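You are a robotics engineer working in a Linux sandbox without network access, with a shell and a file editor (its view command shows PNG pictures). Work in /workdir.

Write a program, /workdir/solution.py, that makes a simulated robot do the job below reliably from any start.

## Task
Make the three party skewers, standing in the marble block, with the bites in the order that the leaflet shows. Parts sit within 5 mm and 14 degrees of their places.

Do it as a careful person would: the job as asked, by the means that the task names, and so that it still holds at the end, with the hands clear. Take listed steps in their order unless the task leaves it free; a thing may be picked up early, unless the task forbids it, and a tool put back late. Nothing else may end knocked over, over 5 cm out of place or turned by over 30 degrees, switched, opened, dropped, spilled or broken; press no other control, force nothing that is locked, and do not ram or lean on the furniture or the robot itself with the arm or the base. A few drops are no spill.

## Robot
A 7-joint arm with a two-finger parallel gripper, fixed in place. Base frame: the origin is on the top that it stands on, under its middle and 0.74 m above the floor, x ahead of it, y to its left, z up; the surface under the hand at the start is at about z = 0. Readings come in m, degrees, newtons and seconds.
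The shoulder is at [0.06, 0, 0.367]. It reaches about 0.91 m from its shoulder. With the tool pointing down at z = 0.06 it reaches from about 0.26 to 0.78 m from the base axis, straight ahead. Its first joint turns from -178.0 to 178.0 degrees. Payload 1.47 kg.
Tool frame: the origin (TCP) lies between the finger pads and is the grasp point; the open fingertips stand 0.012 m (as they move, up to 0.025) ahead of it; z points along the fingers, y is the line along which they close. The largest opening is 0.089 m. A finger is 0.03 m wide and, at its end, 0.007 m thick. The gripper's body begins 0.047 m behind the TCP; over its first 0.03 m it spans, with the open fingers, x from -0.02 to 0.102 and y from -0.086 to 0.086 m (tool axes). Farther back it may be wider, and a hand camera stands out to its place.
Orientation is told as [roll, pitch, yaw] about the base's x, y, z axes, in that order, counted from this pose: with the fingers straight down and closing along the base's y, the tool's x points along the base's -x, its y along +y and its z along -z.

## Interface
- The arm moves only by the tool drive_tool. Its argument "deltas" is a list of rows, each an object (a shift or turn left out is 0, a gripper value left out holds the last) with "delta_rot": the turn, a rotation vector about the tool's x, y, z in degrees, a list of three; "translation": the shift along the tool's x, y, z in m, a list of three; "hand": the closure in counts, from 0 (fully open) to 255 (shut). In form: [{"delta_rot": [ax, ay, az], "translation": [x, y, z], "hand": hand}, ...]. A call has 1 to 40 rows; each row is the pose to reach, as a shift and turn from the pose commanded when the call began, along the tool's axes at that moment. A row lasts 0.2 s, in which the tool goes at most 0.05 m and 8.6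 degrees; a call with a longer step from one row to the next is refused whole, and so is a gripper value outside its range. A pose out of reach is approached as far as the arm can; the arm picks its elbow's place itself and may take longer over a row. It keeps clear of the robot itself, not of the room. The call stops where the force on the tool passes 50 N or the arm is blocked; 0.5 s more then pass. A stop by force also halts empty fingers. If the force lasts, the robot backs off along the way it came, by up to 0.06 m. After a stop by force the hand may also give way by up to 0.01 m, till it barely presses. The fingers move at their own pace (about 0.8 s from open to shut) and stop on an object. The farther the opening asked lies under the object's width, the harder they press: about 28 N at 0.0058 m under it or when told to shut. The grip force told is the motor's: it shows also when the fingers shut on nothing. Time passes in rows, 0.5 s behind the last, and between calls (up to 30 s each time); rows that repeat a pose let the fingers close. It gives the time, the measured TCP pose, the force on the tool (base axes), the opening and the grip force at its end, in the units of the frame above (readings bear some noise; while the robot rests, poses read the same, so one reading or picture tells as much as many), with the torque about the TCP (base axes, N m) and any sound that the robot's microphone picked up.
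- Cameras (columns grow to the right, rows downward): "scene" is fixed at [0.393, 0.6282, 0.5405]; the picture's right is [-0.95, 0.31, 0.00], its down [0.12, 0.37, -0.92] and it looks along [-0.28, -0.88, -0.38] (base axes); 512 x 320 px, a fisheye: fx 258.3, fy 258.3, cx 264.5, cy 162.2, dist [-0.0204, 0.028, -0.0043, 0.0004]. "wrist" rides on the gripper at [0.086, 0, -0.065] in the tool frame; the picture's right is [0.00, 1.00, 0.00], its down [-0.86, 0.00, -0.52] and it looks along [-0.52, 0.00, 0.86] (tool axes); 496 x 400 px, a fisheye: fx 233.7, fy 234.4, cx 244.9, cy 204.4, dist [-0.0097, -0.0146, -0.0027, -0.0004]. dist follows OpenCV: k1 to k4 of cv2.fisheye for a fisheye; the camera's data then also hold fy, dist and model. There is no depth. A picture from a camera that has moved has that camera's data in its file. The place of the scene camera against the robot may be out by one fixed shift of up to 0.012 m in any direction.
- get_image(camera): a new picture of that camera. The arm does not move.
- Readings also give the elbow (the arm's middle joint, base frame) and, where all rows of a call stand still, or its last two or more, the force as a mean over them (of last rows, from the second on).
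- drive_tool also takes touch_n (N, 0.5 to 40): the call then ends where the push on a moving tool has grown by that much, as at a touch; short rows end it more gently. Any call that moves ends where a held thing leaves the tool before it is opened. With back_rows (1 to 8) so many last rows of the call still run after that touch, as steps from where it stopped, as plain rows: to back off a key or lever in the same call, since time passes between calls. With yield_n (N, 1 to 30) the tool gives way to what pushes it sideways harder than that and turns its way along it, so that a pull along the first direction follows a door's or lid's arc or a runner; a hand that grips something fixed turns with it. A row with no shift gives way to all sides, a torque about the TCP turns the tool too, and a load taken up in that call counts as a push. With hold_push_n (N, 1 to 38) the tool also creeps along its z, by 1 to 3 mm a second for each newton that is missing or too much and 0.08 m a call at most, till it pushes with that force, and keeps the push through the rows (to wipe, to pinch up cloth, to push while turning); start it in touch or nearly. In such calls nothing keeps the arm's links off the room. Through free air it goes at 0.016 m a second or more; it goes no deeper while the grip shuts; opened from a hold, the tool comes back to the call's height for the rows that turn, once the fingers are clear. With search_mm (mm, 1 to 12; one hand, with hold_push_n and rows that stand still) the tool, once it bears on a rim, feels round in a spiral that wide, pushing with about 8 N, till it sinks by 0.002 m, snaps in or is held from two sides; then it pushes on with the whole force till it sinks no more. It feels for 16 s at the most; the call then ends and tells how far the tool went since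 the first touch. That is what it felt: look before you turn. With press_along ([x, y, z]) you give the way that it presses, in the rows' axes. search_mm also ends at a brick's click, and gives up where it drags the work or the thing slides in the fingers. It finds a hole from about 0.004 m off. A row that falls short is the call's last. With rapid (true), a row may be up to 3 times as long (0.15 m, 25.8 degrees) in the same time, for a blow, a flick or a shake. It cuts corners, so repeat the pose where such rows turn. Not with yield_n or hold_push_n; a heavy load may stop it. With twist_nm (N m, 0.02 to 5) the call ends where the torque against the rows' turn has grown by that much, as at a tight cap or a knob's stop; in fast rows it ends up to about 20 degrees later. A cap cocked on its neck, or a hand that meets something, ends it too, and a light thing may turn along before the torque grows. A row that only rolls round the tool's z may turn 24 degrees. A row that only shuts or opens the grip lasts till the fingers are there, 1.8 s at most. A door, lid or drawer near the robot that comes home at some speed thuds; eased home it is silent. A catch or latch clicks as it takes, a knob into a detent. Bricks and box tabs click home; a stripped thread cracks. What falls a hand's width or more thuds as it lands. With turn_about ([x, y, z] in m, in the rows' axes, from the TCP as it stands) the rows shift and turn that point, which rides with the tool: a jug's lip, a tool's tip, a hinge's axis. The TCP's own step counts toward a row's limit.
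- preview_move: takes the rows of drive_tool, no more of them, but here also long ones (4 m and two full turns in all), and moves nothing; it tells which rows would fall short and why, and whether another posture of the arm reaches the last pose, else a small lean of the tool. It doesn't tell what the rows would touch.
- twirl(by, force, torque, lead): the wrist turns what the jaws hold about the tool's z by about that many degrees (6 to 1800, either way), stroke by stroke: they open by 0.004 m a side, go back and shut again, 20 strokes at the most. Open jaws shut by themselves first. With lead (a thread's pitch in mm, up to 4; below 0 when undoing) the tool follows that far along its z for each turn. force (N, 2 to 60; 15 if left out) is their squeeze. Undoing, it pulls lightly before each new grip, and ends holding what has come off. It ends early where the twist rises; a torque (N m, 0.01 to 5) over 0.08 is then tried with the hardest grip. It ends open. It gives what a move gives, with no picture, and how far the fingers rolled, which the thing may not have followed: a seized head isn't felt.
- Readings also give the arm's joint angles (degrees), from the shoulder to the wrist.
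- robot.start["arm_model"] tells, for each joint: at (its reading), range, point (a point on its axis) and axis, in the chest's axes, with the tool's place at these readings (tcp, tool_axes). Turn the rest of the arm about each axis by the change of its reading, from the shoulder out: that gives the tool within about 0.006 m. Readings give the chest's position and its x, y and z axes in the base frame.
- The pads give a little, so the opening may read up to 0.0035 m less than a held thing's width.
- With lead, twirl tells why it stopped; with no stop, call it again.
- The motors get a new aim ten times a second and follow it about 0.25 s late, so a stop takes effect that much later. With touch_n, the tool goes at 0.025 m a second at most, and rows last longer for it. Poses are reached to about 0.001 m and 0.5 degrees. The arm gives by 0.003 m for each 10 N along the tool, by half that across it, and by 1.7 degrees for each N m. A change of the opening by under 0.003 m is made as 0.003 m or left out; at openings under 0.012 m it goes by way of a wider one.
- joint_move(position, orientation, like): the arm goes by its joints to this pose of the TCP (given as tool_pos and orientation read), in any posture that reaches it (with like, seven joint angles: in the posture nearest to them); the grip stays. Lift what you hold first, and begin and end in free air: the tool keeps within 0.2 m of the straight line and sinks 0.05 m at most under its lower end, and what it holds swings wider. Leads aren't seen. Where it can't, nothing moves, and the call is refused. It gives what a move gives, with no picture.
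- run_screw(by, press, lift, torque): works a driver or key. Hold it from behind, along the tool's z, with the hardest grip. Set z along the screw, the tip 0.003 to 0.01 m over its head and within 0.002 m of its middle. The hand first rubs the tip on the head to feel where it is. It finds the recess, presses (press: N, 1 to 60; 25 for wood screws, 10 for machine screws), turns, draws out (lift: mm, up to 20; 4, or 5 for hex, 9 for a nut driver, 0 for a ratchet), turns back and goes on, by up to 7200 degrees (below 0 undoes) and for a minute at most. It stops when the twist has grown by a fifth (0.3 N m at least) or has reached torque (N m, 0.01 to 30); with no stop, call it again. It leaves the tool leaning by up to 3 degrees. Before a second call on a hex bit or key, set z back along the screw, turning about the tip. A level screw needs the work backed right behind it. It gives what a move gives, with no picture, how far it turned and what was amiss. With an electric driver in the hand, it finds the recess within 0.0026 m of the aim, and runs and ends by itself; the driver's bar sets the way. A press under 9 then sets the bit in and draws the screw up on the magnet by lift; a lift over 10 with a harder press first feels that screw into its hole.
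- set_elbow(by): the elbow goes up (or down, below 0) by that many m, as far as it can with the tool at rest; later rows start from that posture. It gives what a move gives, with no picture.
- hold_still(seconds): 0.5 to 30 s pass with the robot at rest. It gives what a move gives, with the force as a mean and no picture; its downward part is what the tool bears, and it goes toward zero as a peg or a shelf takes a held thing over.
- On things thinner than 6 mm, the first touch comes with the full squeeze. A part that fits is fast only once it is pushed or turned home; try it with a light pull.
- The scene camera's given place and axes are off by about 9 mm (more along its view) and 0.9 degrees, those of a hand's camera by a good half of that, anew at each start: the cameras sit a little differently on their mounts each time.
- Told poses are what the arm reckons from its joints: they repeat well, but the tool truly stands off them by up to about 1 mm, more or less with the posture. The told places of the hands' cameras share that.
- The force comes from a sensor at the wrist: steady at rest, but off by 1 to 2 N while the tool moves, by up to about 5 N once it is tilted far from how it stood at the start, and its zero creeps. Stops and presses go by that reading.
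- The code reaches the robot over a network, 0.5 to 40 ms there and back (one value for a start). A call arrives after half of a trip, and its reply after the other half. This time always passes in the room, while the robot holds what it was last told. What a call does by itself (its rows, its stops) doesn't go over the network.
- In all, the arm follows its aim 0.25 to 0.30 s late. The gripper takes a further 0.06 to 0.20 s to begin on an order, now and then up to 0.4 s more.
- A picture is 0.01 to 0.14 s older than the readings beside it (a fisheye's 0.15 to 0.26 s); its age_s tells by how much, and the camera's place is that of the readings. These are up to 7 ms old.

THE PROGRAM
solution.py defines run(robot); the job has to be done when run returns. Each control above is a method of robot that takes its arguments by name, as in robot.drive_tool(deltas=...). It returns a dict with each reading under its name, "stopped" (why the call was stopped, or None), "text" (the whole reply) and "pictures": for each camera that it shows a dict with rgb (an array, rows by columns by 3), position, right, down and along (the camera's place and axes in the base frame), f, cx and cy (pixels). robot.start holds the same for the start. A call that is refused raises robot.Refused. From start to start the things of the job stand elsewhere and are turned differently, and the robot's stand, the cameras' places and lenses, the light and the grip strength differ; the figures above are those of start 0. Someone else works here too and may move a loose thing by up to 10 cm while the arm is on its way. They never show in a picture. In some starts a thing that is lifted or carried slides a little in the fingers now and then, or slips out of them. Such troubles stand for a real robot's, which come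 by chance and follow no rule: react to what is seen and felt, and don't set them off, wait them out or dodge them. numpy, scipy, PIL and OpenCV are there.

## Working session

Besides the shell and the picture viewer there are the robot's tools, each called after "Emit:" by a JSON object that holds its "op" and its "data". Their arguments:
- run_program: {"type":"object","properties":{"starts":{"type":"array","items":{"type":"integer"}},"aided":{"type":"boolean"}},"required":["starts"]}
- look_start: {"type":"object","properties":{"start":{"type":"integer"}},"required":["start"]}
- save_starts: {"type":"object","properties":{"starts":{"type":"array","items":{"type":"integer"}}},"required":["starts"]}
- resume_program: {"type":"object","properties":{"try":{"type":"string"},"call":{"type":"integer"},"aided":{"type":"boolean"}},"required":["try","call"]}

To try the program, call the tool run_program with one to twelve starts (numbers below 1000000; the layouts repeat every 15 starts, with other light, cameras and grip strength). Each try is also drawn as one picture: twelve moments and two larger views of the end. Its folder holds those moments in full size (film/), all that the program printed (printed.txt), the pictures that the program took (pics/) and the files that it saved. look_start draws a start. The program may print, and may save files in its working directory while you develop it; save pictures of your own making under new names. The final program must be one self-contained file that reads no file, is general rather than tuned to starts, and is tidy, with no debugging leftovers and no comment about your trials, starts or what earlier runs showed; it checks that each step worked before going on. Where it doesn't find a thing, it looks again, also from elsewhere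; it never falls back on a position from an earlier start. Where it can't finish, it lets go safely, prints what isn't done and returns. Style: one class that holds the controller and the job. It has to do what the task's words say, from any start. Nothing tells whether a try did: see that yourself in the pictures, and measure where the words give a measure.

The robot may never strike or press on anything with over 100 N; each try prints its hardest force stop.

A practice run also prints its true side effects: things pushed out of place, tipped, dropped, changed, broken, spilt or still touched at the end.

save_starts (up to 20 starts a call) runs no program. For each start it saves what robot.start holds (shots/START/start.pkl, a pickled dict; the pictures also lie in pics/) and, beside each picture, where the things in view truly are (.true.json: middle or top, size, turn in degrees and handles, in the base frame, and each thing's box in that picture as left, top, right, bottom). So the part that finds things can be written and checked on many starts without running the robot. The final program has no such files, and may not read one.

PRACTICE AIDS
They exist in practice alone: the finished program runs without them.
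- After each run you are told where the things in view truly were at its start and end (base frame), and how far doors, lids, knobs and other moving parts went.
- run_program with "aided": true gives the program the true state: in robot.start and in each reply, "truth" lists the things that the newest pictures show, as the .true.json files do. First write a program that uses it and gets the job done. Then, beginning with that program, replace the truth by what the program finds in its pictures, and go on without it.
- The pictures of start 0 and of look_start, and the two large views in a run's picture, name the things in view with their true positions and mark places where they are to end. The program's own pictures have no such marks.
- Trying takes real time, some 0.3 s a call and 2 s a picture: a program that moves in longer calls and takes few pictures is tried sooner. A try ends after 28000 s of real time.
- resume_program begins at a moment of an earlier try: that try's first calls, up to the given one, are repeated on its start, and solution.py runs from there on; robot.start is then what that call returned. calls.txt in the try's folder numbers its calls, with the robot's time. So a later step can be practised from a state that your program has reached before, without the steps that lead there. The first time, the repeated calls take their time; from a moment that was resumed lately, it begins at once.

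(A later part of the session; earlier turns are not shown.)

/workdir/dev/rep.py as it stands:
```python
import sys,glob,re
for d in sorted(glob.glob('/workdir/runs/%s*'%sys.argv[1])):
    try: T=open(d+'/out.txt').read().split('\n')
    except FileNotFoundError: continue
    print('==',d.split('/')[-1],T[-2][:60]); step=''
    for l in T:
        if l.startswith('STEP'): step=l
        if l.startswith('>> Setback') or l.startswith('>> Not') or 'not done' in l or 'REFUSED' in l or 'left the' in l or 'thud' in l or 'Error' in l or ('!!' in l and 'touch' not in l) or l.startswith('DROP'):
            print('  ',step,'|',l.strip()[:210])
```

Emit:
{"op": "run_program", "data": {"starts": [200,201,202,203,204,205,206,207,208,209,210,211], "aided": true}}

```text
start 200: the program ran to its end; ended at 602 s after 462 calls; force stops 0; side effects: none; picture: runs/021_start200/film.png
truly, at the start (base frame, m): marble block middle [0.471, -0.07, 0.016], turned -44.0 degrees; party pick middle [0.317, 0.216, 0.074], turned -41.0 degrees; cucumber chunk middle [0.249, 0.049, 0.012], turned -41.0 degrees; mozzarella pearl middle [0.636, -0.289, 0.015], turned -42.0 degrees; pierced tomato middle [0.685, -0.333, 0.016], turned -42.0 degrees; queen olive middle [0.587, -0.245, 0.015], turned -42.0 degrees; party pick middle [0.362, 0.177, 0.074], turned -41.0 degrees; salami chunk middle [0.298, 0.006, 0.012], turned -41.0 degrees; cheddar cube middle [0.2, 0.093, 0.014], turned -41.0 degrees; cucumber chunk middle [0.355, 0.069, 0.012], turned -41.0 degrees; pierced tomato middle [0.648, -0.178, 0.016], turned -42.0 degrees; party pick middle [0.407, 0.137, 0.074], turned -41.0 degrees; cheddar cube middle [0.305, 0.113, 0.014], turned -41.0 degrees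; salami chunk middle [0.256, 0.157, 0.012], turned -41.0 degrees; mozzarella pearl middle [0.746, -0.266, 0.015], turned -42.0 degrees; queen olive middle [0.697, -0.222, 0.015], turned -42.0 degrees
truly, at the end (base frame, m): marble block middle [0.471, -0.07, 0.016], turned -44.0 degrees; party pick middle [0.521, -0.118, 0.078], turned -58.0 degrees; cucumber chunk middle [0.471, -0.069, 0.092], turned -10.0 degrees; mozzarella pearl middle [0.42, -0.02, 0.075], turned -134.0 degrees; pierced tomato middle [0.47, -0.07, 0.112], turned -81.0 degrees; queen olive middle [0.42, -0.021, 0.12], turned -57.0 degrees; party pick middle [0.47, -0.069, 0.078], turned -99.0 degrees; salami chunk middle [0.47, -0.069, 0.056], turned 69.0 degrees; cheddar cube middle [0.47, -0.069, 0.074], turned -44.0 degrees; cucumber chunk middle [0.42, -0.02, 0.056], turned -70.0 degrees; pierced tomato middle [0.42, -0.021, 0.098], turned -89.0 degrees; party pick middle [0.42, -0.021, 0.078], turned -97.0 degrees; cheddar cube middle [0.521, -0.117, 0.058], turned 47.0 degrees; salami chunk middle [0.521, -0.118, 0.076], turned -119.0 degrees; mozzarella pearl middle [0.52, -0.118, 0.095], turned -118.0 degrees; queen olive middle [0.521, -0.118, 0.117], turned -67.0 degrees
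Setback: the cheddar is not in the fingers
Skewer 1: cucumber, mozzarella, tomato, olive
Skewer 2: salami, cheddar, cucumber, tomato
Skewer 3: cheddar, salami, mozzarella, olive

start 201: the program ran to its end; ended at 593 s after 446 calls; force stops 0; side effects: none; picture: runs/021_start201/film.png
truly, at the start (base frame, m): marble block middle [0.456, 0.28, 0.016], turned -7.0 degrees; party pick middle [0.142, 0.394, 0.074], turned 2.0 degrees; cucumber chunk middle [0.206, 0.225, 0.012], turned 2.0 degrees; mozzarella pearl middle [0.701, 0.24, 0.015], turned -3.0 degrees; pierced tomato middle [0.767, 0.237, 0.016], turned -3.0 degrees; queen olive middle [0.635, 0.244, 0.015], turned -3.0 degrees; party pick middle [0.201, 0.395, 0.074], turned 2.0 degrees; salami chunk middle [0.272, 0.227, 0.012], turned 2.0 degrees; cheddar cube middle [0.14, 0.224, 0.014], turned 2.0 degrees; cucumber chunk middle [0.27, 0.312, 0.012], turned 2.0 degrees; pierced tomato middle [0.64, 0.334, 0.016], turned -3.0 degrees; party pick middle [0.261, 0.397, 0.074], turned 2.0 degrees; cheddar cube middle [0.204, 0.31, 0.014], turned 2.0 degrees; salami chunk middle [0.138, 0.309, 0.012], turned 2.0 degrees; mozzarella pearl middle [0.772, 0.327, 0.015], turned -3.0 degrees; queen olive middle [0.706, 0.33, 0.015], turned -3.0 degrees
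truly, at the end (base frame, m): marble block middle [0.456, 0.28, 0.016], turned -7.0 degrees; party pick middle [0.526, 0.272, 0.078], turned -82.0 degrees; cucumber chunk middle [0.456, 0.279, 0.092], turned -21.0 degrees; mozzarella pearl middle [0.387, 0.288, 0.075], turned -60.0 degrees; pierced tomato middle [0.456, 0.279, 0.112], turned -74.0 degrees; queen olive middle [0.386, 0.288, 0.12], turned -30.0 degrees; party pick middle [0.456, 0.28, 0.078], turned -64.0 degrees; salami chunk middle [0.457, 0.28, 0.056], turned -32.0 degrees; cheddar cube middle [0.456, 0.279, 0.074], turned -7.0 degrees; cucumber chunk middle [0.386, 0.288, 0.056], turned -52.0 degrees; pierced tomato middle [0.386, 0.287, 0.098], turned -41.0 degrees; cheddar cube middle [0.525, 0.272, 0.058], turned 83.0 degrees; salami chunk middle [0.526, 0.271, 0.076], turned -82.0 degrees; mozzarella pearl middle [0.525, 0.272, 0.095], turned -116.0 degrees; queen olive middle [0.525, 0.271, 0.117], turned -55.0 degrees; party skewers leaflet middle [0.461, 0.558, 0.133], turned -5.0 degrees
Skewer 1: cucumber, mozzarella, tomato, olive
Skewer 2: salami, cheddar, cucumber, tomato
Skewer 3: cheddar, salami, mozzarella, olive

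start 202: the program ran to its end; ended at 1183 s after 834 calls; force stops 0; side effects: none; picture: runs/021_start202/film.png
truly, at the start (base frame, m): marble block middle [0.422, -0.053, 0.016], turned -43.0 degrees; party pick middle [0.295, 0.265, 0.074], turned -43.0 degrees; cucumber chunk middle [0.222, 0.1, 0.012], turned -43.0 degrees; mozzarella pearl middle [0.609, -0.247, 0.015], turned -45.0 degrees; pierced tomato middle [0.655, -0.293, 0.016], turned -45.0 degrees; queen olive middle [0.562, -0.2, 0.015], turned -45.0 degrees; party pick middle [0.338, 0.224, 0.074], turned -43.0 degrees; salami chunk middle [0.27, 0.055, 0.012], turned -43.0 degrees; cheddar cube middle [0.174, 0.146, 0.014], turned -43.0 degrees; cucumber chunk middle [0.328, 0.117, 0.012], turned -43.0 degrees; pierced tomato middle [0.626, -0.136, 0.016], turned -45.0 degrees; party pick middle [0.382, 0.183, 0.074], turned -43.0 degrees; cheddar cube middle [0.28, 0.162, 0.014], turned -43.0 degrees; salami chunk middle [0.232, 0.207, 0.012], turned -43.0 degrees; mozzarella pearl middle [0.719, -0.23, 0.015], turned -45.0 degrees; queen olive middle [0.672, -0.183, 0.015], turned -45.0 degrees
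truly, at the end (base frame, m): marble block middle [0.422, -0.053, 0.016], turned -43.0 degrees; party pick middle [0.472, -0.101, 0.078], turned -168.0 degrees; cucumber chunk middle [0.222, 0.1, 0.012], turned -43.0 degrees; mozzarella pearl middle [0.371, -0.006, 0.075], turned -138.0 degrees; pierced tomato middle [0.655, -0.293, 0.016], turned -45.0 degrees; queen olive middle [0.371, -0.005, 0.12], turned -28.0 degrees; party pick middle [0.422, -0.054, 0.078], turned -133.0 degrees; salami chunk middle [0.422, -0.053, 0.056], turned -42.0 degrees; cheddar cube middle [0.174, 0.146, 0.014], turned -43.0 degrees; cucumber chunk middle [0.37, -0.005, 0.056], turned -88.0 degrees; pierced tomato middle [0.37, -0.005, 0.098], turned -47.0 degrees; cheddar cube middle [0.472, -0.101, 0.058], turned -43.0 degrees; salami chunk middle [0.473, -0.102, 0.076], turned -118.0 degrees; mozzarella pearl middle [0.472, -0.102, 0.095], turned -123.0 degrees; queen olive middle [0.472, -0.102, 0.117], turned -72.0 degrees; party skewers leaflet middle [0.636, 0.139, 0.133], turned -44.0 degrees
Setback: no cheddar is in sight
Setback: no cheddar is in sight
Setback: no cheddar is in sight
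Setback: no cheddar is in sight
Setback: no cheddar is in sight
Setback: no cheddar is in sight
Setback: the cheddar is not where it was
Setback: no cheddar is in sight
Setback: no cheddar is in sight
Skewer 1: cucumber, mozzarella, tomato, olive
Skewer 2: not done, it lacks cheddar, cucumber, tomato
Skewer 3: cheddar, salami, mozzarella, olive

start 203: the program ran to its end; ended at 613 s after 445 calls; force stops 0; side effects: none; picture: runs/021_start203/film.png
truly, at the start (base frame, m): marble block middle [0.286, 0.146, 0.016], turned -114.0 degrees; party pick middle [0.362, 0.495, 0.074], turned -84.0 degrees; cucumber chunk middle [0.2, 0.416, 0.012], turned -84.0 degrees; mozzarella pearl middle [0.241, -0.127, 0.015], turned -85.0 degrees; pierced tomato middle [0.247, -0.193, 0.016], turned -85.0 degrees; queen olive middle [0.235, -0.061, 0.015], turned -85.0 degrees; party pick middle [0.368, 0.435, 0.074], turned -84.0 degrees; salami chunk middle [0.207, 0.351, 0.012], turned -84.0 degrees; cheddar cube middle [0.192, 0.482, 0.014], turned -84.0 degrees; cucumber chunk middle [0.291, 0.36, 0.012], turned -84.0 degrees; pierced tomato middle [0.325, -0.053, 0.016], turned -85.0 degrees; party pick middle [0.375, 0.376, 0.074], turned -84.0 degrees; cheddar cube middle [0.284, 0.426, 0.014], turned -84.0 degrees; salami chunk middle [0.277, 0.492, 0.012], turned -84.0 degrees; mozzarella pearl middle [0.336, -0.185, 0.015], turned -85.0 degrees; queen olive middle [0.331, -0.119, 0.015], turned -85.0 degrees
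truly, at the end (base frame, m): marble block middle [0.286, 0.146, 0.016], turned -114.0 degrees; cucumber chunk middle [0.285, 0.147, 0.092], turned -106.0 degrees; mozzarella pearl middle [0.314, 0.211, 0.075], turned -20.0 degrees; pierced tomato middle [0.286, 0.146, 0.112], turned -2.0 degrees; queen olive middle [0.313, 0.211, 0.12], turned -107.0 degrees; salami chunk middle [0.286, 0.146, 0.056], turned -90.0 degrees; cucumber chunk middle [0.313, 0.21, 0.056], turned -63.0 degrees; pierced tomato middle [0.314, 0.211, 0.098], turned -5.0 degrees; cheddar cube middle [0.258, 0.082, 0.058], turned -113.0 degrees; salami chunk middle [0.258, 0.083, 0.076], turned -121.0 degrees; mozzarella pearl middle [0.257, 0.082, 0.095], turned -15.0 degrees; queen olive middle [0.258, 0.082, 0.117], turned -32.0 degrees; party skewers leaflet middle [0.556, 0.147, 0.133], turned -92.0 degrees; bite tray middle [0.286, -0.123, 0.006], turned -85.0 degrees; pick tray middle [0.269, 0.424, 0.009], turned -84.0 degrees
Skewer 1: cucumber, mozzarella, tomato, olive
Skewer 2: salami, cheddar, cucumber, tomato
Skewer 3: cheddar, salami, mozzarella, olive

start 204: the program ran to its end; ended at 584 s after 445 calls; force stops 0; side effects: none; picture: runs/021_start204/film.png
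truly, at the start (base frame, m): marble block middle [0.438, -0.062, 0.016], turned -61.0 degrees; party pick middle [0.311, 0.236, 0.074], turned -44.0 degrees; cucumber chunk middle [0.235, 0.072, 0.012], turned -44.0 degrees; mozzarella pearl middle [0.611, -0.258, 0.015], turned -47.0 degrees; pierced tomato middle [0.657, -0.306, 0.016], turned -47.0 degrees; queen olive middle [0.566, -0.21, 0.015], turned -47.0 degrees; party pick middle [0.354, 0.194, 0.074], turned -44.0 degrees; salami chunk middle [0.283, 0.026, 0.012], turned -44.0 degrees; cheddar cube middle [0.188, 0.118, 0.014], turned -44.0 degrees; cucumber chunk middle [0.342, 0.087, 0.012], turned -44.0 degrees; pierced tomato middle [0.631, -0.148, 0.016], turned -47.0 degrees; party pick middle [0.397, 0.152, 0.074], turned -44.0 degrees; cheddar cube middle [0.295, 0.133, 0.014], turned -44.0 degrees; salami chunk middle [0.247, 0.179, 0.012], turned -44.0 degrees; mozzarella pearl middle [0.722, -0.244, 0.015], turned -47.0 degrees; queen olive middle [0.676, -0.196, 0.015], turned -47.0 degrees
truly, at the end (base frame, m): marble block middle [0.438, -0.062, 0.016], turned -61.0 degrees; cucumber chunk middle [0.438, -0.062, 0.092], turned -31.0 degrees; mozzarella pearl middle [0.405, -0.001, 0.075], turned -140.0 degrees; pierced tomato middle [0.437, -0.062, 0.112], turned -91.0 degrees; queen olive middle [0.404, 0.0, 0.12], turned -48.0 degrees; cheddar cube middle [0.437, -0.063, 0.074], turned -62.0 degrees; cucumber chunk middle [0.405, 0.0, 0.056], turned -17.0 degrees; pierced tomato middle [0.404, 0.0, 0.098], turned -50.0 degrees; party pick middle [0.405, -0.001, 0.078], turned -117.0 degrees; salami chunk middle [0.471, -0.124, 0.076], turned -163.0 degrees; mozzarella pearl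 middle [0.472, -0.124, 0.095], turned -127.0 degrees; queen olive middle [0.472, -0.124, 0.117], turned -89.0 degrees; party skewers leaflet middle [0.638, 0.166, 0.133], turned -44.0 degrees; pick tray middle [0.284, 0.123, 0.009], turned -44.0 degrees; bite tray middle [0.644, -0.227, 0.006], turned -47.0 degrees
Setback: the cheddar is not where it was
Skewer 1: cucumber, mozzarella, tomato, olive
Skewer 2: salami, cheddar, cucumber, tomato
Skewer 3: cheddar, salami, mozzarella, olive

start 205: the program ran to its end; ended at 580 s after 438 calls; force stops 0; side effects: none; picture: runs/021_start205/film.png
truly, at the start (base frame, m): marble block middle [0.437, -0.067, 0.016], turned -51.0 degrees; party pick middle [0.301, 0.238, 0.074], turned -48.0 degrees; cucumber chunk middle [0.214, 0.08, 0.012], turned -48.0 degrees; mozzarella pearl middle [0.61, -0.267, 0.015], turned -46.0 degrees; pierced tomato middle [0.656, -0.315, 0.016], turned -46.0 degrees; queen olive middle [0.565, -0.219, 0.015], turned -46.0 degrees; party pick middle [0.341, 0.193, 0.074], turned -48.0 degrees; salami chunk middle [0.258, 0.031, 0.012], turned -48.0 degrees; cheddar cube middle [0.17, 0.129, 0.014], turned -48.0 degrees; cucumber chunk middle [0.322, 0.088, 0.012], turned -48.0 degrees; pierced tomato middle [0.63, -0.157, 0.016], turned -46.0 degrees; party pick middle [0.381, 0.149, 0.074], turned -48.0 degrees; cheddar cube middle [0.278, 0.137, 0.014], turned -48.0 degrees; salami chunk middle [0.234, 0.186, 0.012], turned -48.0 degrees; mozzarella pearl middle [0.721, -0.253, 0.015], turned -46.0 degrees; queen olive middle [0.675, -0.205, 0.015], turned -46.0 degrees
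truly, at the end (base frame, m): marble block middle [0.437, -0.067, 0.016], turned -51.0 degrees; cucumber chunk middle [0.436, -0.066, 0.092], turned -38.0 degrees; mozzarella pearl middle [0.392, -0.012, 0.075], turned -143.0 degrees; pierced tomato middle [0.436, -0.066, 0.112], turned -82.0 degrees; queen olive middle [0.392, -0.012, 0.12], turned -37.0 degrees; party pick middle [0.437, -0.066, 0.078], turned -103.0 degrees; salami chunk middle [0.436, -0.066, 0.056], turned 57.0 degrees; cheddar cube middle [0.436, -0.067, 0.074], turned -51.0 degrees; cucumber chunk middle [0.392, -0.012, 0.056], turned -85.0 degrees; pierced tomato middle [0.392, -0.012, 0.098], turned -98.0 degrees; party pick middle [0.393, -0.012, 0.078], turned -103.0 degrees; cheddar cube middle [0.48, -0.121, 0.058], turned -51.0 degrees; salami chunk middle [0.481, -0.122, 0.076], turned -116.0 degrees; mozzarella pearl middle [0.481, -0.121, 0.095], turned -113.0 degrees; queen olive middle [0.48, -0.12, 0.117], turned -81.0 degrees; party skewers leaflet middle [0.647, 0.139, 0.133], turned -41.0 degrees
Skewer 1: cucumber, mozzarella, tomato, olive
Skewer 2: salami, cheddar, cucumber, tomato
Skewer 3: cheddar, salami, mozzarella, olive

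start 206: the program ran to its end; ended at 606 s after 471 calls; force stops 0; side effects: none; picture: runs/021_start206/film.png
truly, at the start (base frame, m): marble block middle [0.472, -0.086, 0.016], turned -57.0 degrees; party pick middle [0.309, 0.223, 0.074], turned -40.0 degrees; cucumber chunk middle [0.246, 0.054, 0.012], turned -40.0 degrees; mozzarella pearl middle [0.644, -0.282, 0.015], turned -45.0 degrees; pierced tomato middle [0.691, -0.329, 0.016], turned -45.0 degrees; queen olive middle [0.598, -0.235, 0.015], turned -45.0 degrees; party pick middle [0.355, 0.185, 0.074], turned -40.0 degrees; salami chunk middle [0.296, 0.012, 0.012], turned -40.0 degrees; cheddar cube middle [0.195, 0.097, 0.014], turned -40.0 degrees; cucumber chunk middle [0.351, 0.077, 0.012], turned -40.0 degrees; pierced tomato middle [0.661, -0.172, 0.016], turned -45.0 degrees; party pick middle [0.401, 0.146, 0.074], turned -40.0 degrees; cheddar cube middle [0.3, 0.119, 0.014], turned -40.0 degrees; salami chunk middle [0.25, 0.162, 0.012], turned -40.0 degrees; mozzarella pearl middle [0.754, -0.265, 0.015], turned -45.0 degrees; queen olive middle [0.708, -0.219, 0.015], turned -45.0 degrees
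truly, at the end (base frame, m): marble block middle [0.472, -0.086, 0.016], turned -57.0 degrees; cucumber chunk middle [0.471, -0.086, 0.092], turned -22.0 degrees; mozzarella pearl middle [0.433, -0.028, 0.075], turned -150.0 degrees; pierced tomato middle [0.472, -0.086, 0.112], turned -85.0 degrees; queen olive middle [0.433, -0.028, 0.12], turned -57.0 degrees; salami chunk middle [0.471, -0.087, 0.056], turned 55.0 degrees; cucumber chunk middle [0.433, -0.027, 0.056], turned -79.0 degrees; pierced tomato middle [0.433, -0.028, 0.098], turned -104.0 degrees; salami chunk middle [0.511, -0.145, 0.076], turned -112.0 degrees; mozzarella pearl middle [0.511, -0.145, 0.095], turned -123.0 degrees; queen olive middle [0.511, -0.144, 0.117], turned -84.0 degrees; party skewers leaflet middle [0.67, 0.111, 0.133], turned -43.0 degrees; bite tray middle [0.676, -0.25, 0.006], turned -45.0 degrees; pick tray middle [0.29, 0.108, 0.009], turned -40.0 degrees
Setback: the cheddar is not in the fingers
Setback: the tomato is not where it was
Skewer 1: cucumber, mozzarella, tomato, olive
Skewer 2: salami, cheddar, cucumber, tomato
Skewer 3: cheddar, salami, mozzarella, olive

start 207: the program ran to its end; ended at 600 s after 446 calls; force stops 0; side effects: none; picture: runs/021_start207/film.png
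truly, at the start (base frame, m): marble block middle [0.279, -0.334, 0.016], turned -102.0 degrees; party pick middle [0.401, -0.035, 0.074], turned -90.0 degrees; cucumber chunk middle [0.231, -0.095, 0.012], turned -90.0 degrees; mozzarella pearl middle [0.243, -0.626, 0.015], turned -85.0 degrees; pierced tomato middle [0.248, -0.691, 0.016], turned -85.0 degrees; queen olive middle [0.237, -0.56, 0.015], turned -85.0 degrees; party pick middle [0.401, -0.095, 0.074], turned -90.0 degrees; salami chunk middle [0.231, -0.161, 0.012], turned -90.0 degrees; cheddar cube middle [0.231, -0.029, 0.014], turned -90.0 degrees; cucumber chunk middle [0.316, -0.161, 0.012], turned -90.0 degrees; pierced tomato middle [0.327, -0.552, 0.016], turned -85.0 degrees; party pick middle [0.401, -0.155, 0.074], turned -90.0 degrees; cheddar cube middle [0.316, -0.095, 0.014], turned -90.0 degrees; salami chunk middle [0.316, -0.029, 0.012], turned -90.0 degrees; mozzarella pearl middle [0.338, -0.684, 0.015], turned -85.0 degrees; queen olive middle [0.332, -0.618, 0.015], turned -85.0 degrees
truly, at the end (base frame, m): marble block middle [0.279, -0.334, 0.016], turned -102.0 degrees; cucumber chunk middle [0.279, -0.334, 0.092], turned -79.0 degrees; mozzarella pearl middle [0.293, -0.265, 0.075], turned 172.0 degrees; pierced tomato middle [0.279, -0.333, 0.112], turned -141.0 degrees; queen olive middle [0.293, -0.265, 0.12], turned -82.0 degrees; salami chunk middle [0.28, -0.334, 0.056], turned 5.0 degrees; cheddar cube middle [0.278, -0.333, 0.074], turned -101.0 degrees; cucumber chunk middle [0.293, -0.265, 0.056], turned -131.0 degrees; pierced tomato middle [0.293, -0.265, 0.098], turned -99.0 degrees; salami chunk middle [0.264, -0.403, 0.076], turned -165.0 degrees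; mozzarella pearl middle [0.264, -0.402, 0.095], turned -159.0 degrees; queen olive middle [0.264, -0.402, 0.117], turned -123.0 degrees; party skewers leaflet middle [0.556, -0.367, 0.133], turned -88.0 degrees; pick tray middle [0.301, -0.095, 0.009], turned -90.0 degrees; bite tray middle [0.288, -0.622, 0.006], turned -85.0 degrees
Skewer 1: cucumber, mozzarella, tomato, olive
Skewer 2: salami, cheddar, cucumber, tomato
Skewer 3: cheddar, salami, mozzarella, olive

start 208: the program ran to its end; ended at 558 s after 436 calls; force stops 0; side effects: none; picture: runs/021_start208/film.png
truly, at the start (base frame, m): marble block middle [0.251, 0.359, 0.016], turned -87.0 degrees; party pick middle [0.374, 0.683, 0.074], turned -88.0 degrees; cucumber chunk middle [0.207, 0.617, 0.012], turned -88.0 degrees; mozzarella pearl middle [0.241, 0.082, 0.015], turned -81.0 degrees; pierced tomato middle [0.251, 0.017, 0.016], turned -81.0 degrees; queen olive middle [0.23, 0.147, 0.015], turned -81.0 degrees; party pick middle [0.377, 0.623, 0.074], turned -88.0 degrees; salami chunk middle [0.21, 0.551, 0.012], turned -88.0 degrees; cheddar cube middle [0.204, 0.683, 0.014], turned -88.0 degrees; cucumber chunk middle [0.295, 0.554, 0.012], turned -88.0 degrees; pierced tomato middle [0.319, 0.162, 0.016], turned -81.0 degrees; party pick middle [0.379, 0.564, 0.074], turned -88.0 degrees; cheddar cube middle [0.292, 0.62, 0.014], turned -88.0 degrees; salami chunk middle [0.289, 0.686, 0.012], turned -88.0 degrees; mozzarella pearl middle [0.34, 0.031, 0.015], turned -81.0 degrees; queen olive middle [0.329, 0.096, 0.015], turned -81.0 degrees
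truly, at the end (base frame, m): marble block middle [0.251, 0.359, 0.016], turned -87.0 degrees; party pick middle [0.254, 0.289, 0.078], turned 22.0 degrees; cucumber chunk middle [0.258, 0.483, 0.008], turned -52.0 degrees; mozzarella pearl middle [0.246, 0.429, 0.075], turned -137.0 degrees; pierced tomato middle [0.251, 0.017, 0.016], turned -81.0 degrees; queen olive middle [0.246, 0.43, 0.12], turned -108.0 degrees; party pick middle [0.251, 0.359, 0.078], turned -34.0 degrees; salami chunk middle [0.25, 0.36, 0.056], turned -67.0 degrees; cheddar cube middle [0.251, 0.36, 0.074], turned 4.0 degrees; cucumber chunk middle [0.248, 0.429, 0.056], turned -53.0 degrees; pierced tomato middle [0.246, 0.43, 0.098], turned -11.0 degrees; cheddar cube middle [0.254, 0.29, 0.058], turned 9.0 degrees; salami chunk middle [0.255, 0.289, 0.076], turned -37.0 degrees; mozzarella pearl middle [0.255, 0.289, 0.095], turned -34.0 degrees; queen olive middle [0.255, 0.29, 0.117], turned -31.0 degrees; party skewers leaflet middle [0.557, 0.341, 0.133], turned -86.0 degrees
Setback: the cucumber is not in the fingers
Setback: the cucumber cannot be reached
Setback: the cucumber cannot be reached
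Setback: the cucumber cannot be reached
Setback: the cucumber cannot be reached
Setback: the cucumber cannot be reached
Setback: the cucumber cannot be reached
Setback: the cucumber cannot be reached
Setback: the cucumber cannot be reached
Skewer 1: cucumber, mozzarella, tomato, olive
Skewer 2: not done, it lacks cucumber, tomato
Skewer 3: cheddar, salami, mozzarella, olive

start 209: the program ran to its end; ended at 606 s after 463 calls; force stops 0; side effects: none; picture: runs/021_start209/film.png
truly, at the start (base frame, m): marble block middle [0.46, -0.087, 0.016], turned -59.0 degrees; party pick middle [0.323, 0.221, 0.074], turned -48.0 degrees; cucumber chunk middle [0.238, 0.062, 0.012], turned -48.0 degrees; mozzarella pearl middle [0.629, -0.293, 0.015], turned -52.0 degrees; pierced tomato middle [0.67, -0.345, 0.016], turned -52.0 degrees; queen olive middle [0.589, -0.241, 0.015], turned -52.0 degrees; party pick middle [0.364, 0.176, 0.074], turned -48.0 degrees; salami chunk middle [0.283, 0.013, 0.012], turned -48.0 degrees; cheddar cube middle [0.194, 0.11, 0.014], turned -48.0 degrees; cucumber chunk middle [0.345, 0.07, 0.012], turned -48.0 degrees; pierced tomato middle [0.66, -0.186, 0.016], turned -52.0 degrees; party pick middle [0.404, 0.132, 0.074], turned -48.0 degrees; cheddar cube middle [0.301, 0.119, 0.014], turned -48.0 degrees; salami chunk middle [0.256, 0.168, 0.012], turned -48.0 degrees; mozzarella pearl middle [0.741, -0.29, 0.015], turned -52.0 degrees; queen olive middle [0.701, -0.238, 0.015], turned -52.0 degrees
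truly, at the end (base frame, m): marble block middle [0.46, -0.087, 0.016], turned -59.0 degrees; cucumber chunk middle [0.459, -0.088, 0.092], turned -37.0 degrees; mozzarella pearl middle [0.425, -0.027, 0.075], turned -112.0 degrees; pierced tomato middle [0.461, -0.088, 0.112], turned -96.0 degrees; queen olive middle [0.424, -0.028, 0.12], turned -67.0 degrees; cucumber chunk middle [0.424, -0.028, 0.056], turned -93.0 degrees; pierced tomato middle [0.425, -0.028, 0.098], turned -97.0 degrees; salami chunk middle [0.496, -0.148, 0.076], turned -127.0 degrees; mozzarella pearl middle [0.496, -0.148, 0.095], turned -127.0 degrees; queen olive middle [0.496, -0.148, 0.117], turned -96.0 degrees; party skewers leaflet middle [0.668, 0.111, 0.133], turned -43.0 degrees; bite tray middle [0.665, -0.266, 0.006], turned -52.0 degrees; pick tray middle [0.29, 0.109, 0.009], turned -48.0 degrees
Setback: the olive is not where it was
Skewer 1: cucumber, mozzarella, tomato, olive
Skewer 2: salami, cheddar, cucumber, tomato
Skewer 3: cheddar, salami, mozzarella, olive

start 210: the program ran to its end; ended at 589 s after 442 calls; force stops 0; side effects: none; picture: runs/021_start210/film.png
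truly, at the start (base frame, m): marble block middle [0.284, 0.357, 0.016], turned -101.0 degrees; party pick middle [0.39, 0.676, 0.074], turned -88.0 degrees; cucumber chunk middle [0.221, 0.611, 0.012], turned -88.0 degrees; mozzarella pearl middle [0.25, 0.081, 0.015], turned -89.0 degrees; pierced tomato middle [0.251, 0.015, 0.016], turned -89.0 degrees; queen olive middle [0.249, 0.147, 0.015], turned -89.0 degrees; party pick middle [0.391, 0.616, 0.074], turned -88.0 degrees; salami chunk middle [0.223, 0.545, 0.012], turned -88.0 degrees; cheddar cube middle [0.22, 0.677, 0.014], turned -88.0 degrees; cucumber chunk middle [0.308, 0.548, 0.012], turned -88.0 degrees; pierced tomato middle [0.339, 0.149, 0.016], turned -89.0 degrees; party pick middle [0.393, 0.556, 0.074], turned -88.0 degrees; cheddar cube middle [0.306, 0.614, 0.014], turned -88.0 degrees; salami chunk middle [0.304, 0.68, 0.012], turned -88.0 degrees; mozzarella pearl middle [0.341, 0.017, 0.015], turned -89.0 degrees; queen olive middle [0.34, 0.083, 0.015], turned -89.0 degrees
truly, at the end (base frame, m): marble block middle [0.284, 0.357, 0.016], turned -101.0 degrees; cucumber chunk middle [0.284, 0.358, 0.092], turned -82.0 degrees; mozzarella pearl middle [0.297, 0.427, 0.075], turned -156.0 degrees; pierced tomato middle [0.284, 0.357, 0.112], turned -99.0 degrees; queen olive middle [0.297, 0.426, 0.12], turned -117.0 degrees; salami chunk middle [0.284, 0.358, 0.056], turned 9.0 degrees; cucumber chunk middle [0.298, 0.426, 0.056], turned -63.0 degrees; pierced tomato middle [0.297, 0.427, 0.098], turned -40.0 degrees; salami chunk middle [0.271, 0.29, 0.076], turned -48.0 degrees; mozzarella pearl middle [0.271, 0.288, 0.095], turned -53.0 degrees; queen olive middle [0.271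, 0.289, 0.117], turned -55.0 degrees; party skewers leaflet middle [0.56, 0.354, 0.133], turned -93.0 degrees; pick tray middle [0.291, 0.614, 0.009], turned -88.0 degrees; bite tray middle [0.295, 0.082, 0.006], turned -89.0 degrees
Skewer 1: cucumber, mozzarella, tomato, olive
Skewer 2: salami, cheddar, cucumber, tomato
Skewer 3: cheddar, salami, mozzarella, olive

start 211: the program ran to its end; ended at 665 s after 468 calls; force stops 0; side effects: none; picture: runs/021_start211/film.png
truly, at the start (base frame, m): marble block middle [0.276, -0.136, 0.016], turned -106.0 degrees; party pick middle [0.369, 0.192, 0.074], turned -85.0 degrees; cucumber chunk middle [0.204, 0.119, 0.012], turned -85.0 degrees; mozzarella pearl middle [0.237, -0.424, 0.015], turned -93.0 degrees; pierced tomato middle [0.234, -0.49, 0.016], turned -93.0 degrees; queen olive middle [0.241, -0.358, 0.015], turned -93.0 degrees; party pick middle [0.374, 0.132, 0.074], turned -85.0 degrees; salami chunk middle [0.21, 0.053, 0.012], turned -85.0 degrees; cheddar cube middle [0.199, 0.184, 0.014], turned -85.0 degrees; cucumber chunk middle [0.294, 0.06, 0.012], turned -85.0 degrees; pierced tomato middle [0.331, -0.363, 0.016], turned -93.0 degrees; party pick middle [0.378, 0.072, 0.074], turned -85.0 degrees; cheddar cube middle [0.289, 0.125, 0.014], turned -85.0 degrees; salami chunk middle [0.284, 0.191, 0.012], turned -85.0 degrees; mozzarella pearl middle [0.323, -0.495, 0.015], turned -93.0 degrees; queen olive middle [0.327, -0.429, 0.015], turned -93.0 degrees
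truly, at the end (base frame, m): marble block middle [0.276, -0.136, 0.016], turned -106.0 degrees; cucumber chunk middle [0.277, -0.136, 0.092], turned -129.0 degrees; mozzarella pearl middle [0.296, -0.068, 0.075], turned -66.0 degrees; pierced tomato middle [0.277, -0.137, 0.112], turned -34.0 degrees; queen olive middle [0.296, -0.068, 0.12], turned -35.0 degrees; salami chunk middle [0.277, -0.136, 0.056], turned -95.0 degrees; cheddar cube middle [0.276, -0.135, 0.074], turned -106.0 degrees; cucumber chunk middle [0.296, -0.068, 0.056], turned -159.0 degrees; pierced tomato middle [0.295, -0.068, 0.098], turned -69.0 degrees; cheddar cube middle [0.257, -0.203, 0.058], turned -106.0 degrees; salami chunk middle [0.257, -0.203, 0.076], turned -144.0 degrees; mozzarella pearl middle [0.258, -0.203, 0.095], turned -128.0 degrees; queen olive middle [0.256, -0.203, 0.117], turned -95.0 degrees; party skewers leaflet middle [0.57, -0.147, 0.133], turned -92.0 degrees; bite tray middle [0.282, -0.427, 0.006], turned -93.0 degrees; pick tray middle [0.274, 0.124, 0.009], turned -85.0 degrees
Setback: the arm was blocked; the commanded pose is now the measured one
Setback: the salami is not where it was
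Setback: the cucumber is not in the fingers
Skewer 1: cucumber, mozzarella, tomato, olive
Skewer 2: salami, cheddar, cucumber, tomato
Skewer 3: cheddar, salami, mozzarella, olive
```

```bash
cd /workdir/dev; python rep.py 021 | uniq | cut -c1-230; grep -B8 -A3 "blocked" ../runs/021_start211/out.txt | head -30| cut -c1-200; grep -n " new " ../runs/021_start202/out.txt | head -20
```

```text
== 021_start200 END 602.1 cpu 45.321786656
   STEP pick 0 | !! 56 79.3 stopped in row 8: the force on the tool changed by as much a [] [0.4198, -0.0202, 0.1334] [0.8, -0.2, 0.0] 0.0036 18.6
   STEP pick 1 | !! 83 110.0 stopped in row 9: the force on the tool changed by as much a [] [0.4708, -0.0688, 0.1338] [0.1, -0.5, -0.4] 0.0041 18.7
   STEP pick 2 | !! 110 141.0 stopped in row 9: the force on the tool changed by as much a [] [0.5222, -0.1169, 0.1342] [0.3, -0.1, 0.3] 0.0041 18.3
   STEP cheddar 2 | !! REFUSED joint_move it found no way there; nothing moved {'position': [0.5245357301910426, -0.11397751751124996, 0.20310035957765338], 'orientation': [-6.3611093629270335e-15, 30.000000000000018, 46.650570868
   STEP cheddar 1 | !! 240 322.5 stopped in row 4: the held thing left the tool; the commande [] [0.2166, 0.1144, 0.0744] [-1.0, -0.5, -0.3] 0.0209 0.0
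   STEP cheddar 1 | >> Setback: the cheddar is not in the fingers
== 021_start201 END 592.8 cpu 42.93040329
   STEP pick 0 | !! 58 83.8 stopped in row 9: the force on the tool changed by as much a [] [0.3858, 0.2884, 0.133] [-0.2, 0.2, -0.2] 0.0037 18.5
   STEP pick 1 | !! 84 118.8 stopped in row 9: the force on the tool changed by as much a [] [0.4556, 0.2796, 0.1336] [-0.4, 0.2, -0.3] 0.0041 19.1
   STEP pick 2 | !! 110 148.5 stopped in row 9: the force on the tool changed by as much a [] [0.5257, 0.2714, 0.1335] [-0.3, 0.2, -0.6] 0.0041 18.5
== 021_start202 END 1183.0 cpu 146.7023191
   STEP pick 0 | !! 105 152.9 stopped in row 8: the force on the tool changed by as much a [] [0.371, -0.0045, 0.134] [0.3, -0.1, -0.3] 0.0041 25.3
   STEP pick 1 | !! 133 187.9 stopped in row 9: the force on the tool changed by as much a [] [0.4217, -0.0532, 0.1339] [-0.2, 0.4, 0.5] 0.0036 25.4
   STEP pick 2 | !! 160 222.8 stopped in row 9: the force on the tool changed by as much a [] [0.4723, -0.1011, 0.1339] [0.3, 0.3, 0.1] 0.0041 25.1
   STEP cheddar 1 | >> Setback: no cheddar is in sight
   STEP cheddar 1 | >> Setback: the cheddar is not where it was
   STEP cheddar 1 | >> Setback: no cheddar is in sight
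   STEP olive 0 | !! 794 1137.8 stopped in row 11: the force on the tool changed by as much  [] [0.3725, -0.0012, 0.1395] [0.2, 0.7, 0.0] 0.02 4.4
   STEP olive 2 | >> Skewer 2: not done, it lacks cheddar, cucumber, tomato
== 021_start203 END 613.1 cpu 45.214924946
   STEP pick 0 | !! 59 80.3 stopped in row 9: the force on the tool changed by as much a [] [0.3134, 0.2106, 0.1332] [0.2, -0.4, -0.4] 0.0039 25.8
   STEP pick 1 | !! 86 112.4 stopped in row 9: the force on the tool changed by as much a [] [0.288, 0.1452, 0.1334] [-0.3, -0.4, 0.4] 0.0039 25.7
   STEP pick 2 | !! 113 144.0 stopped in row 8: the force on the tool changed by as much a [] [0.2628, 0.0802, 0.1329] [-0.3, -0.5, -0.5] 0.0039 25.3
   STEP tomato 1 | !! 405 565.4 stopped in row 13: the force on the tool changed by as much  [] [0.2888, 0.1455, 0.1314] [-1.2, -0.3, 1.1] 0.0248 4.0
== 021_start204 END 583.7 cpu 43.943493404
   STEP pick 0 | !! 57 82.5 stopped in row 9: the force on the tool changed by as much a [] [0.4046, 0.0004, 0.1333] [-0.2, -0.3, 0.0] 0.0036 26.0
   STEP pick 1 | !! 84 115.6 stopped in row 9: the force on the tool changed by as much a [] [0.4374, -0.062, 0.1339] [-0.3, 0.6, 0.1] 0.004 25.2
   STEP pick 2 | !! 111 149.6 stopped in row 9: the force on the tool changed by as much a [] [0.4717, -0.1236, 0.1339] [-0.8, 0.7, 0.2] 0.004 24.9
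   STEP cucumber 0 | !! 137 184.2 stopped in row 23: the force on the tool changed by as much  [] [0.4076, 0.0034, 0.0789] [-0.6, 1.3, -1.3] 0.0308 4.4
   STEP cheddar 2 | >> Setback: the cheddar is not where it was
   STEP salami 2 | !! 272 367.0 stopped in row 19: the force on the tool changed by as much  [] [0.4672, -0.1273, 0.0988] [0.1, -0.2, 1.3] 0.0283 4.5
   STEP olive 0 | !! 378 506.3 stopped in row 11: the force on the tool changed by as much  [] [0.4062, 0.002, 0.1402] [-0.3, 1.2, -0.7] 0.02 6.2
== 021_start205 END 580.4 cpu 42.738321394
   STEP pick 0 | !! 55 77.6 stopped in row 8: the force on the tool changed by as much a [] [0.3913, -0.0131, 0.1336] [0.5, 0.3, 0.5] 0.0041 25.3
   STEP pick 1 | !! 82 107.6 stopped in row 9: the force on the tool changed by as much a [] [0.4365, -0.0669, 0.1351] [-0.2, -0.3, 0.5] 0.0041 25.2
   STEP pick 2 | !! 109 140.6 stopped in row 9: the force on the tool changed by as much a [] [0.4806, -0.1212, 0.1335] [0.2, 0.0, 0.2] 0.0041 25.8
   STEP mozzarella 0 | !! 212 283.4 stopped in row 20: the force on the tool changed by as much  [] [0.3938, -0.0099, 0.0953] [0.1, 0.1, 0.4] 0.0248 6.8
   STEP tomato 0 | !! 291 397.3 stopped in row 16: the force on the tool changed by as much  [] [0.3932, -0.0097, 0.1169] [0.1, -0.2, 0.3] 0.0252 4.2
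   STEP olive 0 | !! 372 502.3 stopped in row 11: the force on the tool changed by as much  [] [0.3936, -0.0096, 0.1404] [0.3, -0.2, 0.7] 0.0196 7.6
   STEP olive 2 | !! 427 568.5 stopped in row 12: the force on the tool changed by as much  [] [0.4833, -0.1186, 0.1374] [0.1, -0.1, 0.6] 0.0192 5.2
== 021_start206 END 605.6 cpu 45.470059451
   STEP pick 0 | !! 56 76.5 stopped in row 9: the force on the tool changed by as much a [] [0.4313, -0.0281, 0.1332] [0.2, 0.0, -0.1] 0.0036 25.6
   STEP pick 1 | !! 84 111.8 stopped in row 9: the force on the tool changed by as much a [] [0.471, -0.0857, 0.1335] [0.0, 0.3, 0.2] 0.004 25.6
   STEP pick 2 | !! 110 144.3 stopped in row 9: the force on the tool changed by as much a [] [0.5103, -0.1442, 0.1339] [-0.2, 0.4, 0.7] 0.0036 25.6
   STEP salami 1 | !! 163 212.6 stopped in row 23: the force on the tool changed by as much  [] [0.4755, -0.0831, 0.0791] [-0.4, 0.0, -0.2] 0.0279 5.3
   STEP cheddar 2 | !! 184 236.1 stopped in row 6: the held thing left the tool; the commande [] [0.3253, 0.0967, 0.088] [-0.1, -0.2, 0.0] 0.0208 0.1
   STEP cheddar 2 | >> Setback: the cheddar is not in the fingers
   STEP olive 0 | !! 391 515.2 stopped in row 11: the force on the tool changed by as much  [] [0.4341, -0.0254, 0.1402] [-1.1, -0.1, 1.0] 0.0189 8.2
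   STEP tomato 1 | >> Setback: the tomato is not where it was
   STEP tomato 1 | !! 433 564.1 stopped in row 13: the force on the tool changed by as much  [] [0.4742, -0.0842, 0.1308] [-1.1, -0.4, 1.6] 0.0252 8.2
== 021_start207 END 600.0 cpu 41.946459472
   STEP pick 0 | !! 58 84.6 stopped in row 9: the force on the tool changed by as much a [] [0.2945, -0.2649, 0.1334] [-0.3, -0.2, 0.2] 0.0036 25.1
   STEP pick 1 | !! 85 118.4 stopped in row 9: the force on the tool changed by as much a [] [0.2795, -0.3333, 0.1338] [-0.4, -0.6, 0.6] 0.004 25.5
   STEP pick 2 | !! 111 151.7 stopped in row 9: the force on the tool changed by as much a [] [0.2646, -0.402, 0.1339] [0.1, -0.2, 0.4] 0.0036 25.3
   STEP cheddar 2 | !! REFUSED joint_move it found no way there; nothing moved {'position': [0.26911811535863606, -0.4028408119536418, 0.20349999999999993], 'orientation': [1.4312496066585827e-14, 30.000000000000018, -11.646791537
   STEP cheddar 2 | !! 191 263.7 stopped in row 23: the force on the tool changed by as much  [] [0.2689, -0.4027, 0.079] [0.8, 0.2, 0.3] 0.0229 5.7
== 021_start208 END 558.4 cpu 48.310634763
   STEP pick 0 | !! 55 82.9 stopped in row 9: the force on the tool changed by as much a [] [0.2469, 0.4294, 0.1342] [-0.1, -0.1, 0.0] 0.0041 22.5
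   STEP pick 1 | !! 82 113.5 stopped in row 9: the force on the tool changed by as much a [] [0.2514, 0.3598, 0.1333] [-0.2, -0.2, 0.6] 0.0041 22.3
   STEP pick 2 | !! 107 144.9 stopped in row 4: the force on the tool changed by as much a [] [0.2588, 0.29, 0.1575] [-0.8, -0.5, 0.4] 0.0041 22.4
   STEP pick 2 | !! 110 148.1 stopped in row 4: the force on the tool changed by as much a [] [0.2601, 0.2905, 0.1569] [-0.7, 0.2, 0.8] 0.0041 23.0
   STEP pick 2 | !! 113 152.4 stopped in row 9: the force on the tool changed by as much a [] [0.2566, 0.2897, 0.1325] [-0.2, -0.4, 0.7] 0.0041 22.3
   STEP cheddar 2 | !! 194 256.5 stopped in row 23: the force on the tool changed by as much  [] [0.2585, 0.2897, 0.0787] [-1.2, -0.5, 0.8] 0.0228 6.1
   STEP cheddar 1 | !! 248 327.9 stopped in row 20: the force on the tool changed by as much  [] [0.2547, 0.3602, 0.0949] [-0.8, -0.6, 1.1] 0.0228 5.8
   STEP tomato 0 | !! 302 394.4 stopped in row 16: the force on the tool changed by as much  [] [0.2495, 0.4311, 0.1167] [-0.6, -0.4, 1.1] 0.0255 4.6
   STEP cucumber 1 | !! 324 419.1 the held thing left the tool; the commanded pose is now the  ['heard: thud'] [0.2709, 0.4185, 0.2325] [0.7, -0.6, 2.8] 0.0289 0.0
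   STEP cucumber 1 | >> Setback: the cucumber is not in the fingers
   STEP cucumber 1 | >> Setback: the cucumber cannot be reached
   STEP mozzarella 2 | !! 372 474.4 stopped in row 16: the force on the tool changed by as much  [] [0.2588, 0.2894, 0.1143] [-1.0, -0.5, 1.4] 0.0245 3.4
   STEP olive 2 | >> Skewer 2: not done, it lacks cucumber, tomato
== 021_start209 END 606.4 cpu 47.965471529
   STEP pick 0 | !! 72 101.5 stopped in row 8: the force on the tool changed by as much a [] [0.4254, -0.0269, 0.1333] [0.1, 0.4, 0.4] 0.004 25.2
   STEP pick 1 | !! 99 137.9 stopped in row 9: the force on the tool changed by as much a [] [0.4605, -0.0873, 0.1337] [-0.3, 0.1, 0.4] 0.0036 25.1
   STEP pick 2 | !! 125 168.7 stopped in row 8: the force on the tool changed by as much a [] [0.4964, -0.1474, 0.1337] [0.3, 0.2, 0.0] 0.0036 25.6
   STEP tomato 0 | !! 310 420.6 stopped in row 16: the force on the tool changed by as much  [] [0.4274, -0.0256, 0.1167] [0.5, -0.3, 1.4] 0.0256 7.2
   STEP mozzarella 2 | !! 363 489.9 stopped in row 16: the force on the tool changed by as much  [] [0.4984, -0.1467, 0.1146] [0.8, -0.3, 1.0] 0.0244 3.3
   STEP olive 0 | >> Setback: the olive is not where it was
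   STEP tomato 1 | !! 425 564.2 stopped in row 13: the force on the tool changed by as much  [] [0.4638, -0.0864, 0.1303] [0.7, -0.1, 0.6] 0.026 5.3
   STEP olive 2 | !! 452 595.9 stopped in row 12: the force on the tool changed by as much  [] [0.4989, -0.1465, 0.1362] [0.8, -0.4, 0.4] 0.0196 4.7
== 021_start210 END 588.9 cpu 41.467811832
   STEP pick 0 | !! 55 79.0 stopped in row 9: the force on the tool changed by as much a [] [0.2994, 0.4262, 0.134] [-0.1, -0.4, 0.5] 0.0041 25.5
   STEP pick 1 | !! 82 111.1 stopped in row 9: the force on the tool changed by as much a [] [0.2854, 0.3572, 0.1335] [0.1, -0.1, 0.0] 0.0041 25.4
   STEP pick 2 | !! 109 145.0 stopped in row 9: the force on the tool changed by as much a [] [0.2745, 0.2882, 0.1334] [0.1, -0.2, -0.1] 0.0041 25.2
   STEP cheddar 2 | !! 191 253.3 stopped in row 23: the force on the tool changed by as much  [] [0.2757, 0.2879, 0.0791] [0.0, -0.3, 0.5] 0.0228 7.3
   STEP cheddar 1 | !! 243 326.2 stopped in row 20: the force on the tool changed by as much  [] [0.2896, 0.3565, 0.0952] [-0.1, -0.5, 0.9] 0.0228 5.8
   STEP olive 2 | !! 430 575.0 stopped in row 12: the force on the tool changed by as much  [] [0.2757, 0.2878, 0.1373] [0.0, -0.5, 1.8] 0.0196 4.7
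== 021_start211 END 664.5 cpu 48.906921137
    | !! 4 5.5 the arm was blocked; the commanded pose is now the measured  [] [0.4387, -0.1457, 0.4504] [0.2, 0.3, 1.9] 0.0887 0.0
    | >> Setback: the arm was blocked; the commanded pose is now the measured one
   STEP pick 0 | !! 58 87.5 stopped in row 9: the force on the tool changed by as much a [] [0.2986, -0.0705, 0.1336] [-0.2, -0.7, -0.2] 0.004 24.9
   STEP pick 1 | !! 85 123.4 stopped in row 8: the force on the tool changed by as much a [] [0.279, -0.1358, 0.1335] [0.3, 0.1, -0.3] 0.004 25.8
   STEP pick 2 | !! 111 156.7 stopped in row 9: the force on the tool changed by as much a [] [0.2601, -0.2028, 0.1335] [0.2, 0.0, 0.3] 0.004 25.6
   STEP salami 1 | >> Setback: the salami is not where it was
   STEP salami 1 | !! 179 256.2 stopped in row 23: the force on the tool changed by as much  [] [0.2836, -0.1372, 0.0787] [0.5, -0.1, -0.1] 0.0292 8.1
   STEP cucumber 1 | >> Setback: the cucumber is not in the fingers
   STEP olive 0 | !! 406 576.4 stopped in row 11: the force on the tool changed by as much  [] [0.2968, -0.0709, 0.1397] [0.5, -0.1, 0.9] 0.0196 7.4
   STEP olive 2 | !! 456 649.9 stopped in row 12: the force on the tool changed by as much  [] [0.2612, -0.2028, 0.1376] [0.8, 0.2, 0.2] 0.0196 8.3
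  look 0 find_kit call 2 t 1.0 J [-98. -54.  75. 132.  53.  77. 129.]
   !! 4 5.5 the arm was blocked; the commanded pose is now the measured  [] [0.4387, -0.1457, 0.4504] [0.2, 0.3, 1.9] 0.0887 0.0
>> Setback: the arm was blocked; the commanded pose is now the measured one
  look 1 find_kit call 6 t 6.5 J [-79. -28.  44. 116.  24.  82. 129.]
  look 2 find_kit call 10 t 13.0 J [-27. -31.   1. 145.  -8.  84. 156.]
  look 3 calibrate call 13 t 17.6 J [-28.  -9.   0. 162. -10.  38. 157.]
23:    new tomato [ 0.6551 -0.2934  0.0155] like 0.86 err [ 0.1 -0.4 -0.5]
24:    new mozzarella [ 0.6084 -0.2464  0.015 ] like 0.58 err [-0.6  0.6  0. ]
25:    new mozzarella [ 0.7187 -0.2295  0.015 ] like 0.63 err [-0.3  0.5  0. ]
26:    new olive [ 0.5618 -0.2     0.0145] like 0.82 err [-0.2 -0.  -0.5]
27:    new olive [ 0.6716 -0.1828  0.0145] like 0.78 err [-0.4  0.2 -0.5]
28:    new tomato [ 0.6252 -0.1365  0.0155] like 0.85 err [-0.8 -0.5 -0.5]
29:    new salami [0.2694 0.055  0.012 ] like 0.83 err [-0.6 -0.   0. ]
30:    new cucumber [0.2199 0.0998 0.012 ] like 0.56 err [-2.1 -0.2  0. ]
31:    new cucumber [0.327  0.1169 0.012 ] like 0.70 err [-1.  -0.1  0. ]
32:    new tomato [0.1735 0.1441 0.0155] like 0.49 err [-452.5  280.1   -0.5]
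33:    new cheddar [0.2798 0.1615 0.014 ] like 0.72 err [-0.2 -0.5  0. ]
34:    new salami [0.2312 0.2074 0.012 ] like 0.76 err [-0.8  0.4  0. ]
292:    new cheddar [0.3129 0.2543 0.014 ] like 0.45 err [138.9 108.3   0. ]
```

```bash
cd /workdir/dev; sed -i "s/('!!' in l and 'touch' not in l)/('!!' in l and 'changed by as' not in l)/" rep.py; head -8 ../runs/021_start211/calls.txt | cut -c1-330; grep -B14 -A8 "cucumber is not in the fingers" ../runs/021_start211/out.txt | cut -c1-170; ls ../runs/021_start211 ../runs/021_start211/film
```

```text
1 1.0 s hold_still
2 1.1 s get_image
3 2.6 s drive_tool
4 5.5 s joint_move
5 6.5 s hold_still
6 6.5 s get_image
7 8.8 s drive_tool
8 11.9 s joint_move
  look 75 sees_in_place call 317 t 452.1 J [-21.  -8.  -4. 150.   6.  52.  17.]
    fit block_stays block 1 sup 0.50 shift [-0.8 -1.1  0. ] err [ 0.3 -0.7  0. ] 0
    fit sees_in_place tomato 1 sup 0.67 shift [-1.8  1.6 -1.3] err [-0.1  1.4 -1.8] 0
STEP cucumber 1
  look 76 take call 321 t 458.4 J [  19.   -8.   -2.  168.   28.   41. -157.]
    fit confirm cucumber 1 sup 0.67 shift [ 0.6 -0.7  0. ] err [ 1.4 -0.8  0. ] 0
    fit confirm cucumber 1 sup 0.67 shift [0. 0. 0.] err [ 1.4 -0.8  0. ] 0
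  plan cucumber [0.2054 0.1182 0.012 ] (-30, 6.0)
  look 77 take call 325 t 464.9 J [ 35.  11.   0. 152.   4.  47.   2.]
    fit confirm cucumber 2 sup 0.69 shift [-0.4  0.1  0. ] err [ 1.  -0.7  0. ] 0
    fit confirm cucumber 1 sup 0.72 shift [-0.4  0.1  0. ] err [ 0.6 -0.6  0. ] 0
  look 78 take call 328 t 469.4 J [ 35.  20.   1. 156.   5.  34.   2.]
    fit confirm cucumber 3 sup 0.69 shift [-0.5  0.2  0. ] err [ 0.5 -0.5  0. ] 0
    fit confirm cucumber 1 sup 0.74 shift [-0.8 -0.4  0. ] err [-0.3 -0.9  0. ] 0
>> Setback: the cucumber is not in the fingers
  look 79 search call 334 t 478.3 J [  30.  -36.   -1.  165.    9.   69. -156.]
    new cucumber [0.2045 0.118  0.012 ] like 0.62 err [ 0.5 -0.   0. ]
  look 80 take call 338 t 482.6 J [  17.   -8.   -0.  168.   28.   41. -158.]
    fit confirm cucumber 1 sup 0.66 shift [ 0.9 -0.6  0. ] err [ 1.4 -0.7  0. ] 0
    fit confirm cucumber 1 sup 0.66 shift [-0. -0.  0.] err [ 1.4 -0.7  0. ] 0
  plan cucumber [0.2054 0.1173 0.012 ] (-30, 6.0)
  look 81 take call 342 t 489.0 J [ 36.  11.  -0. 153.   4.  46.   2.]
    fit confirm cucumber 2 sup 0.68 shift [-0.3  0.2  0. ] err [ 1.1 -0.5  0. ] 0
../runs/021_start211:
calls.txt
film
film.png
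log.pkl
out.txt
pics
printed.txt
solution.py

../runs/021_start211/film:
00_0s.png
01_28s.png
02_63s.png
03_89s.png
04_114s.png
05_165s.png
06_210s.png
07_296s.png
08_369s.png
09_458s.png
10_630s.png
11_665s.png
```

Emit:
{"op": "look_start", "data": {"start": 211}}

```text
clock: 0.0
tool_pos: [0.4584, -0.0661, 0.2704]
orientation: [0.0, 0.0, 0.1]
ft_force: [0.0, 0.0, 0.0]
wrist_torque: [0.0, 0.0, 0.0]
grip_width: 0.0887
gripper_force: 0.1
joint angles: [-98.4, -54.0, 74.6, 131.6, 53.2, 76.7, 129.3]
elbow: [0.144, 0.219, 0.5508]
chest position: [0.0, 0.0, 0.367]
chest axes: [[1.0, 0.0004, 0.0], [-0.0004, 1.0, 0.0], [0.0, 0.0, 1.0]]
pictures: runs/022_start211/pics/000_scene.png, runs/022_start211/pics/000_wrist.png
```

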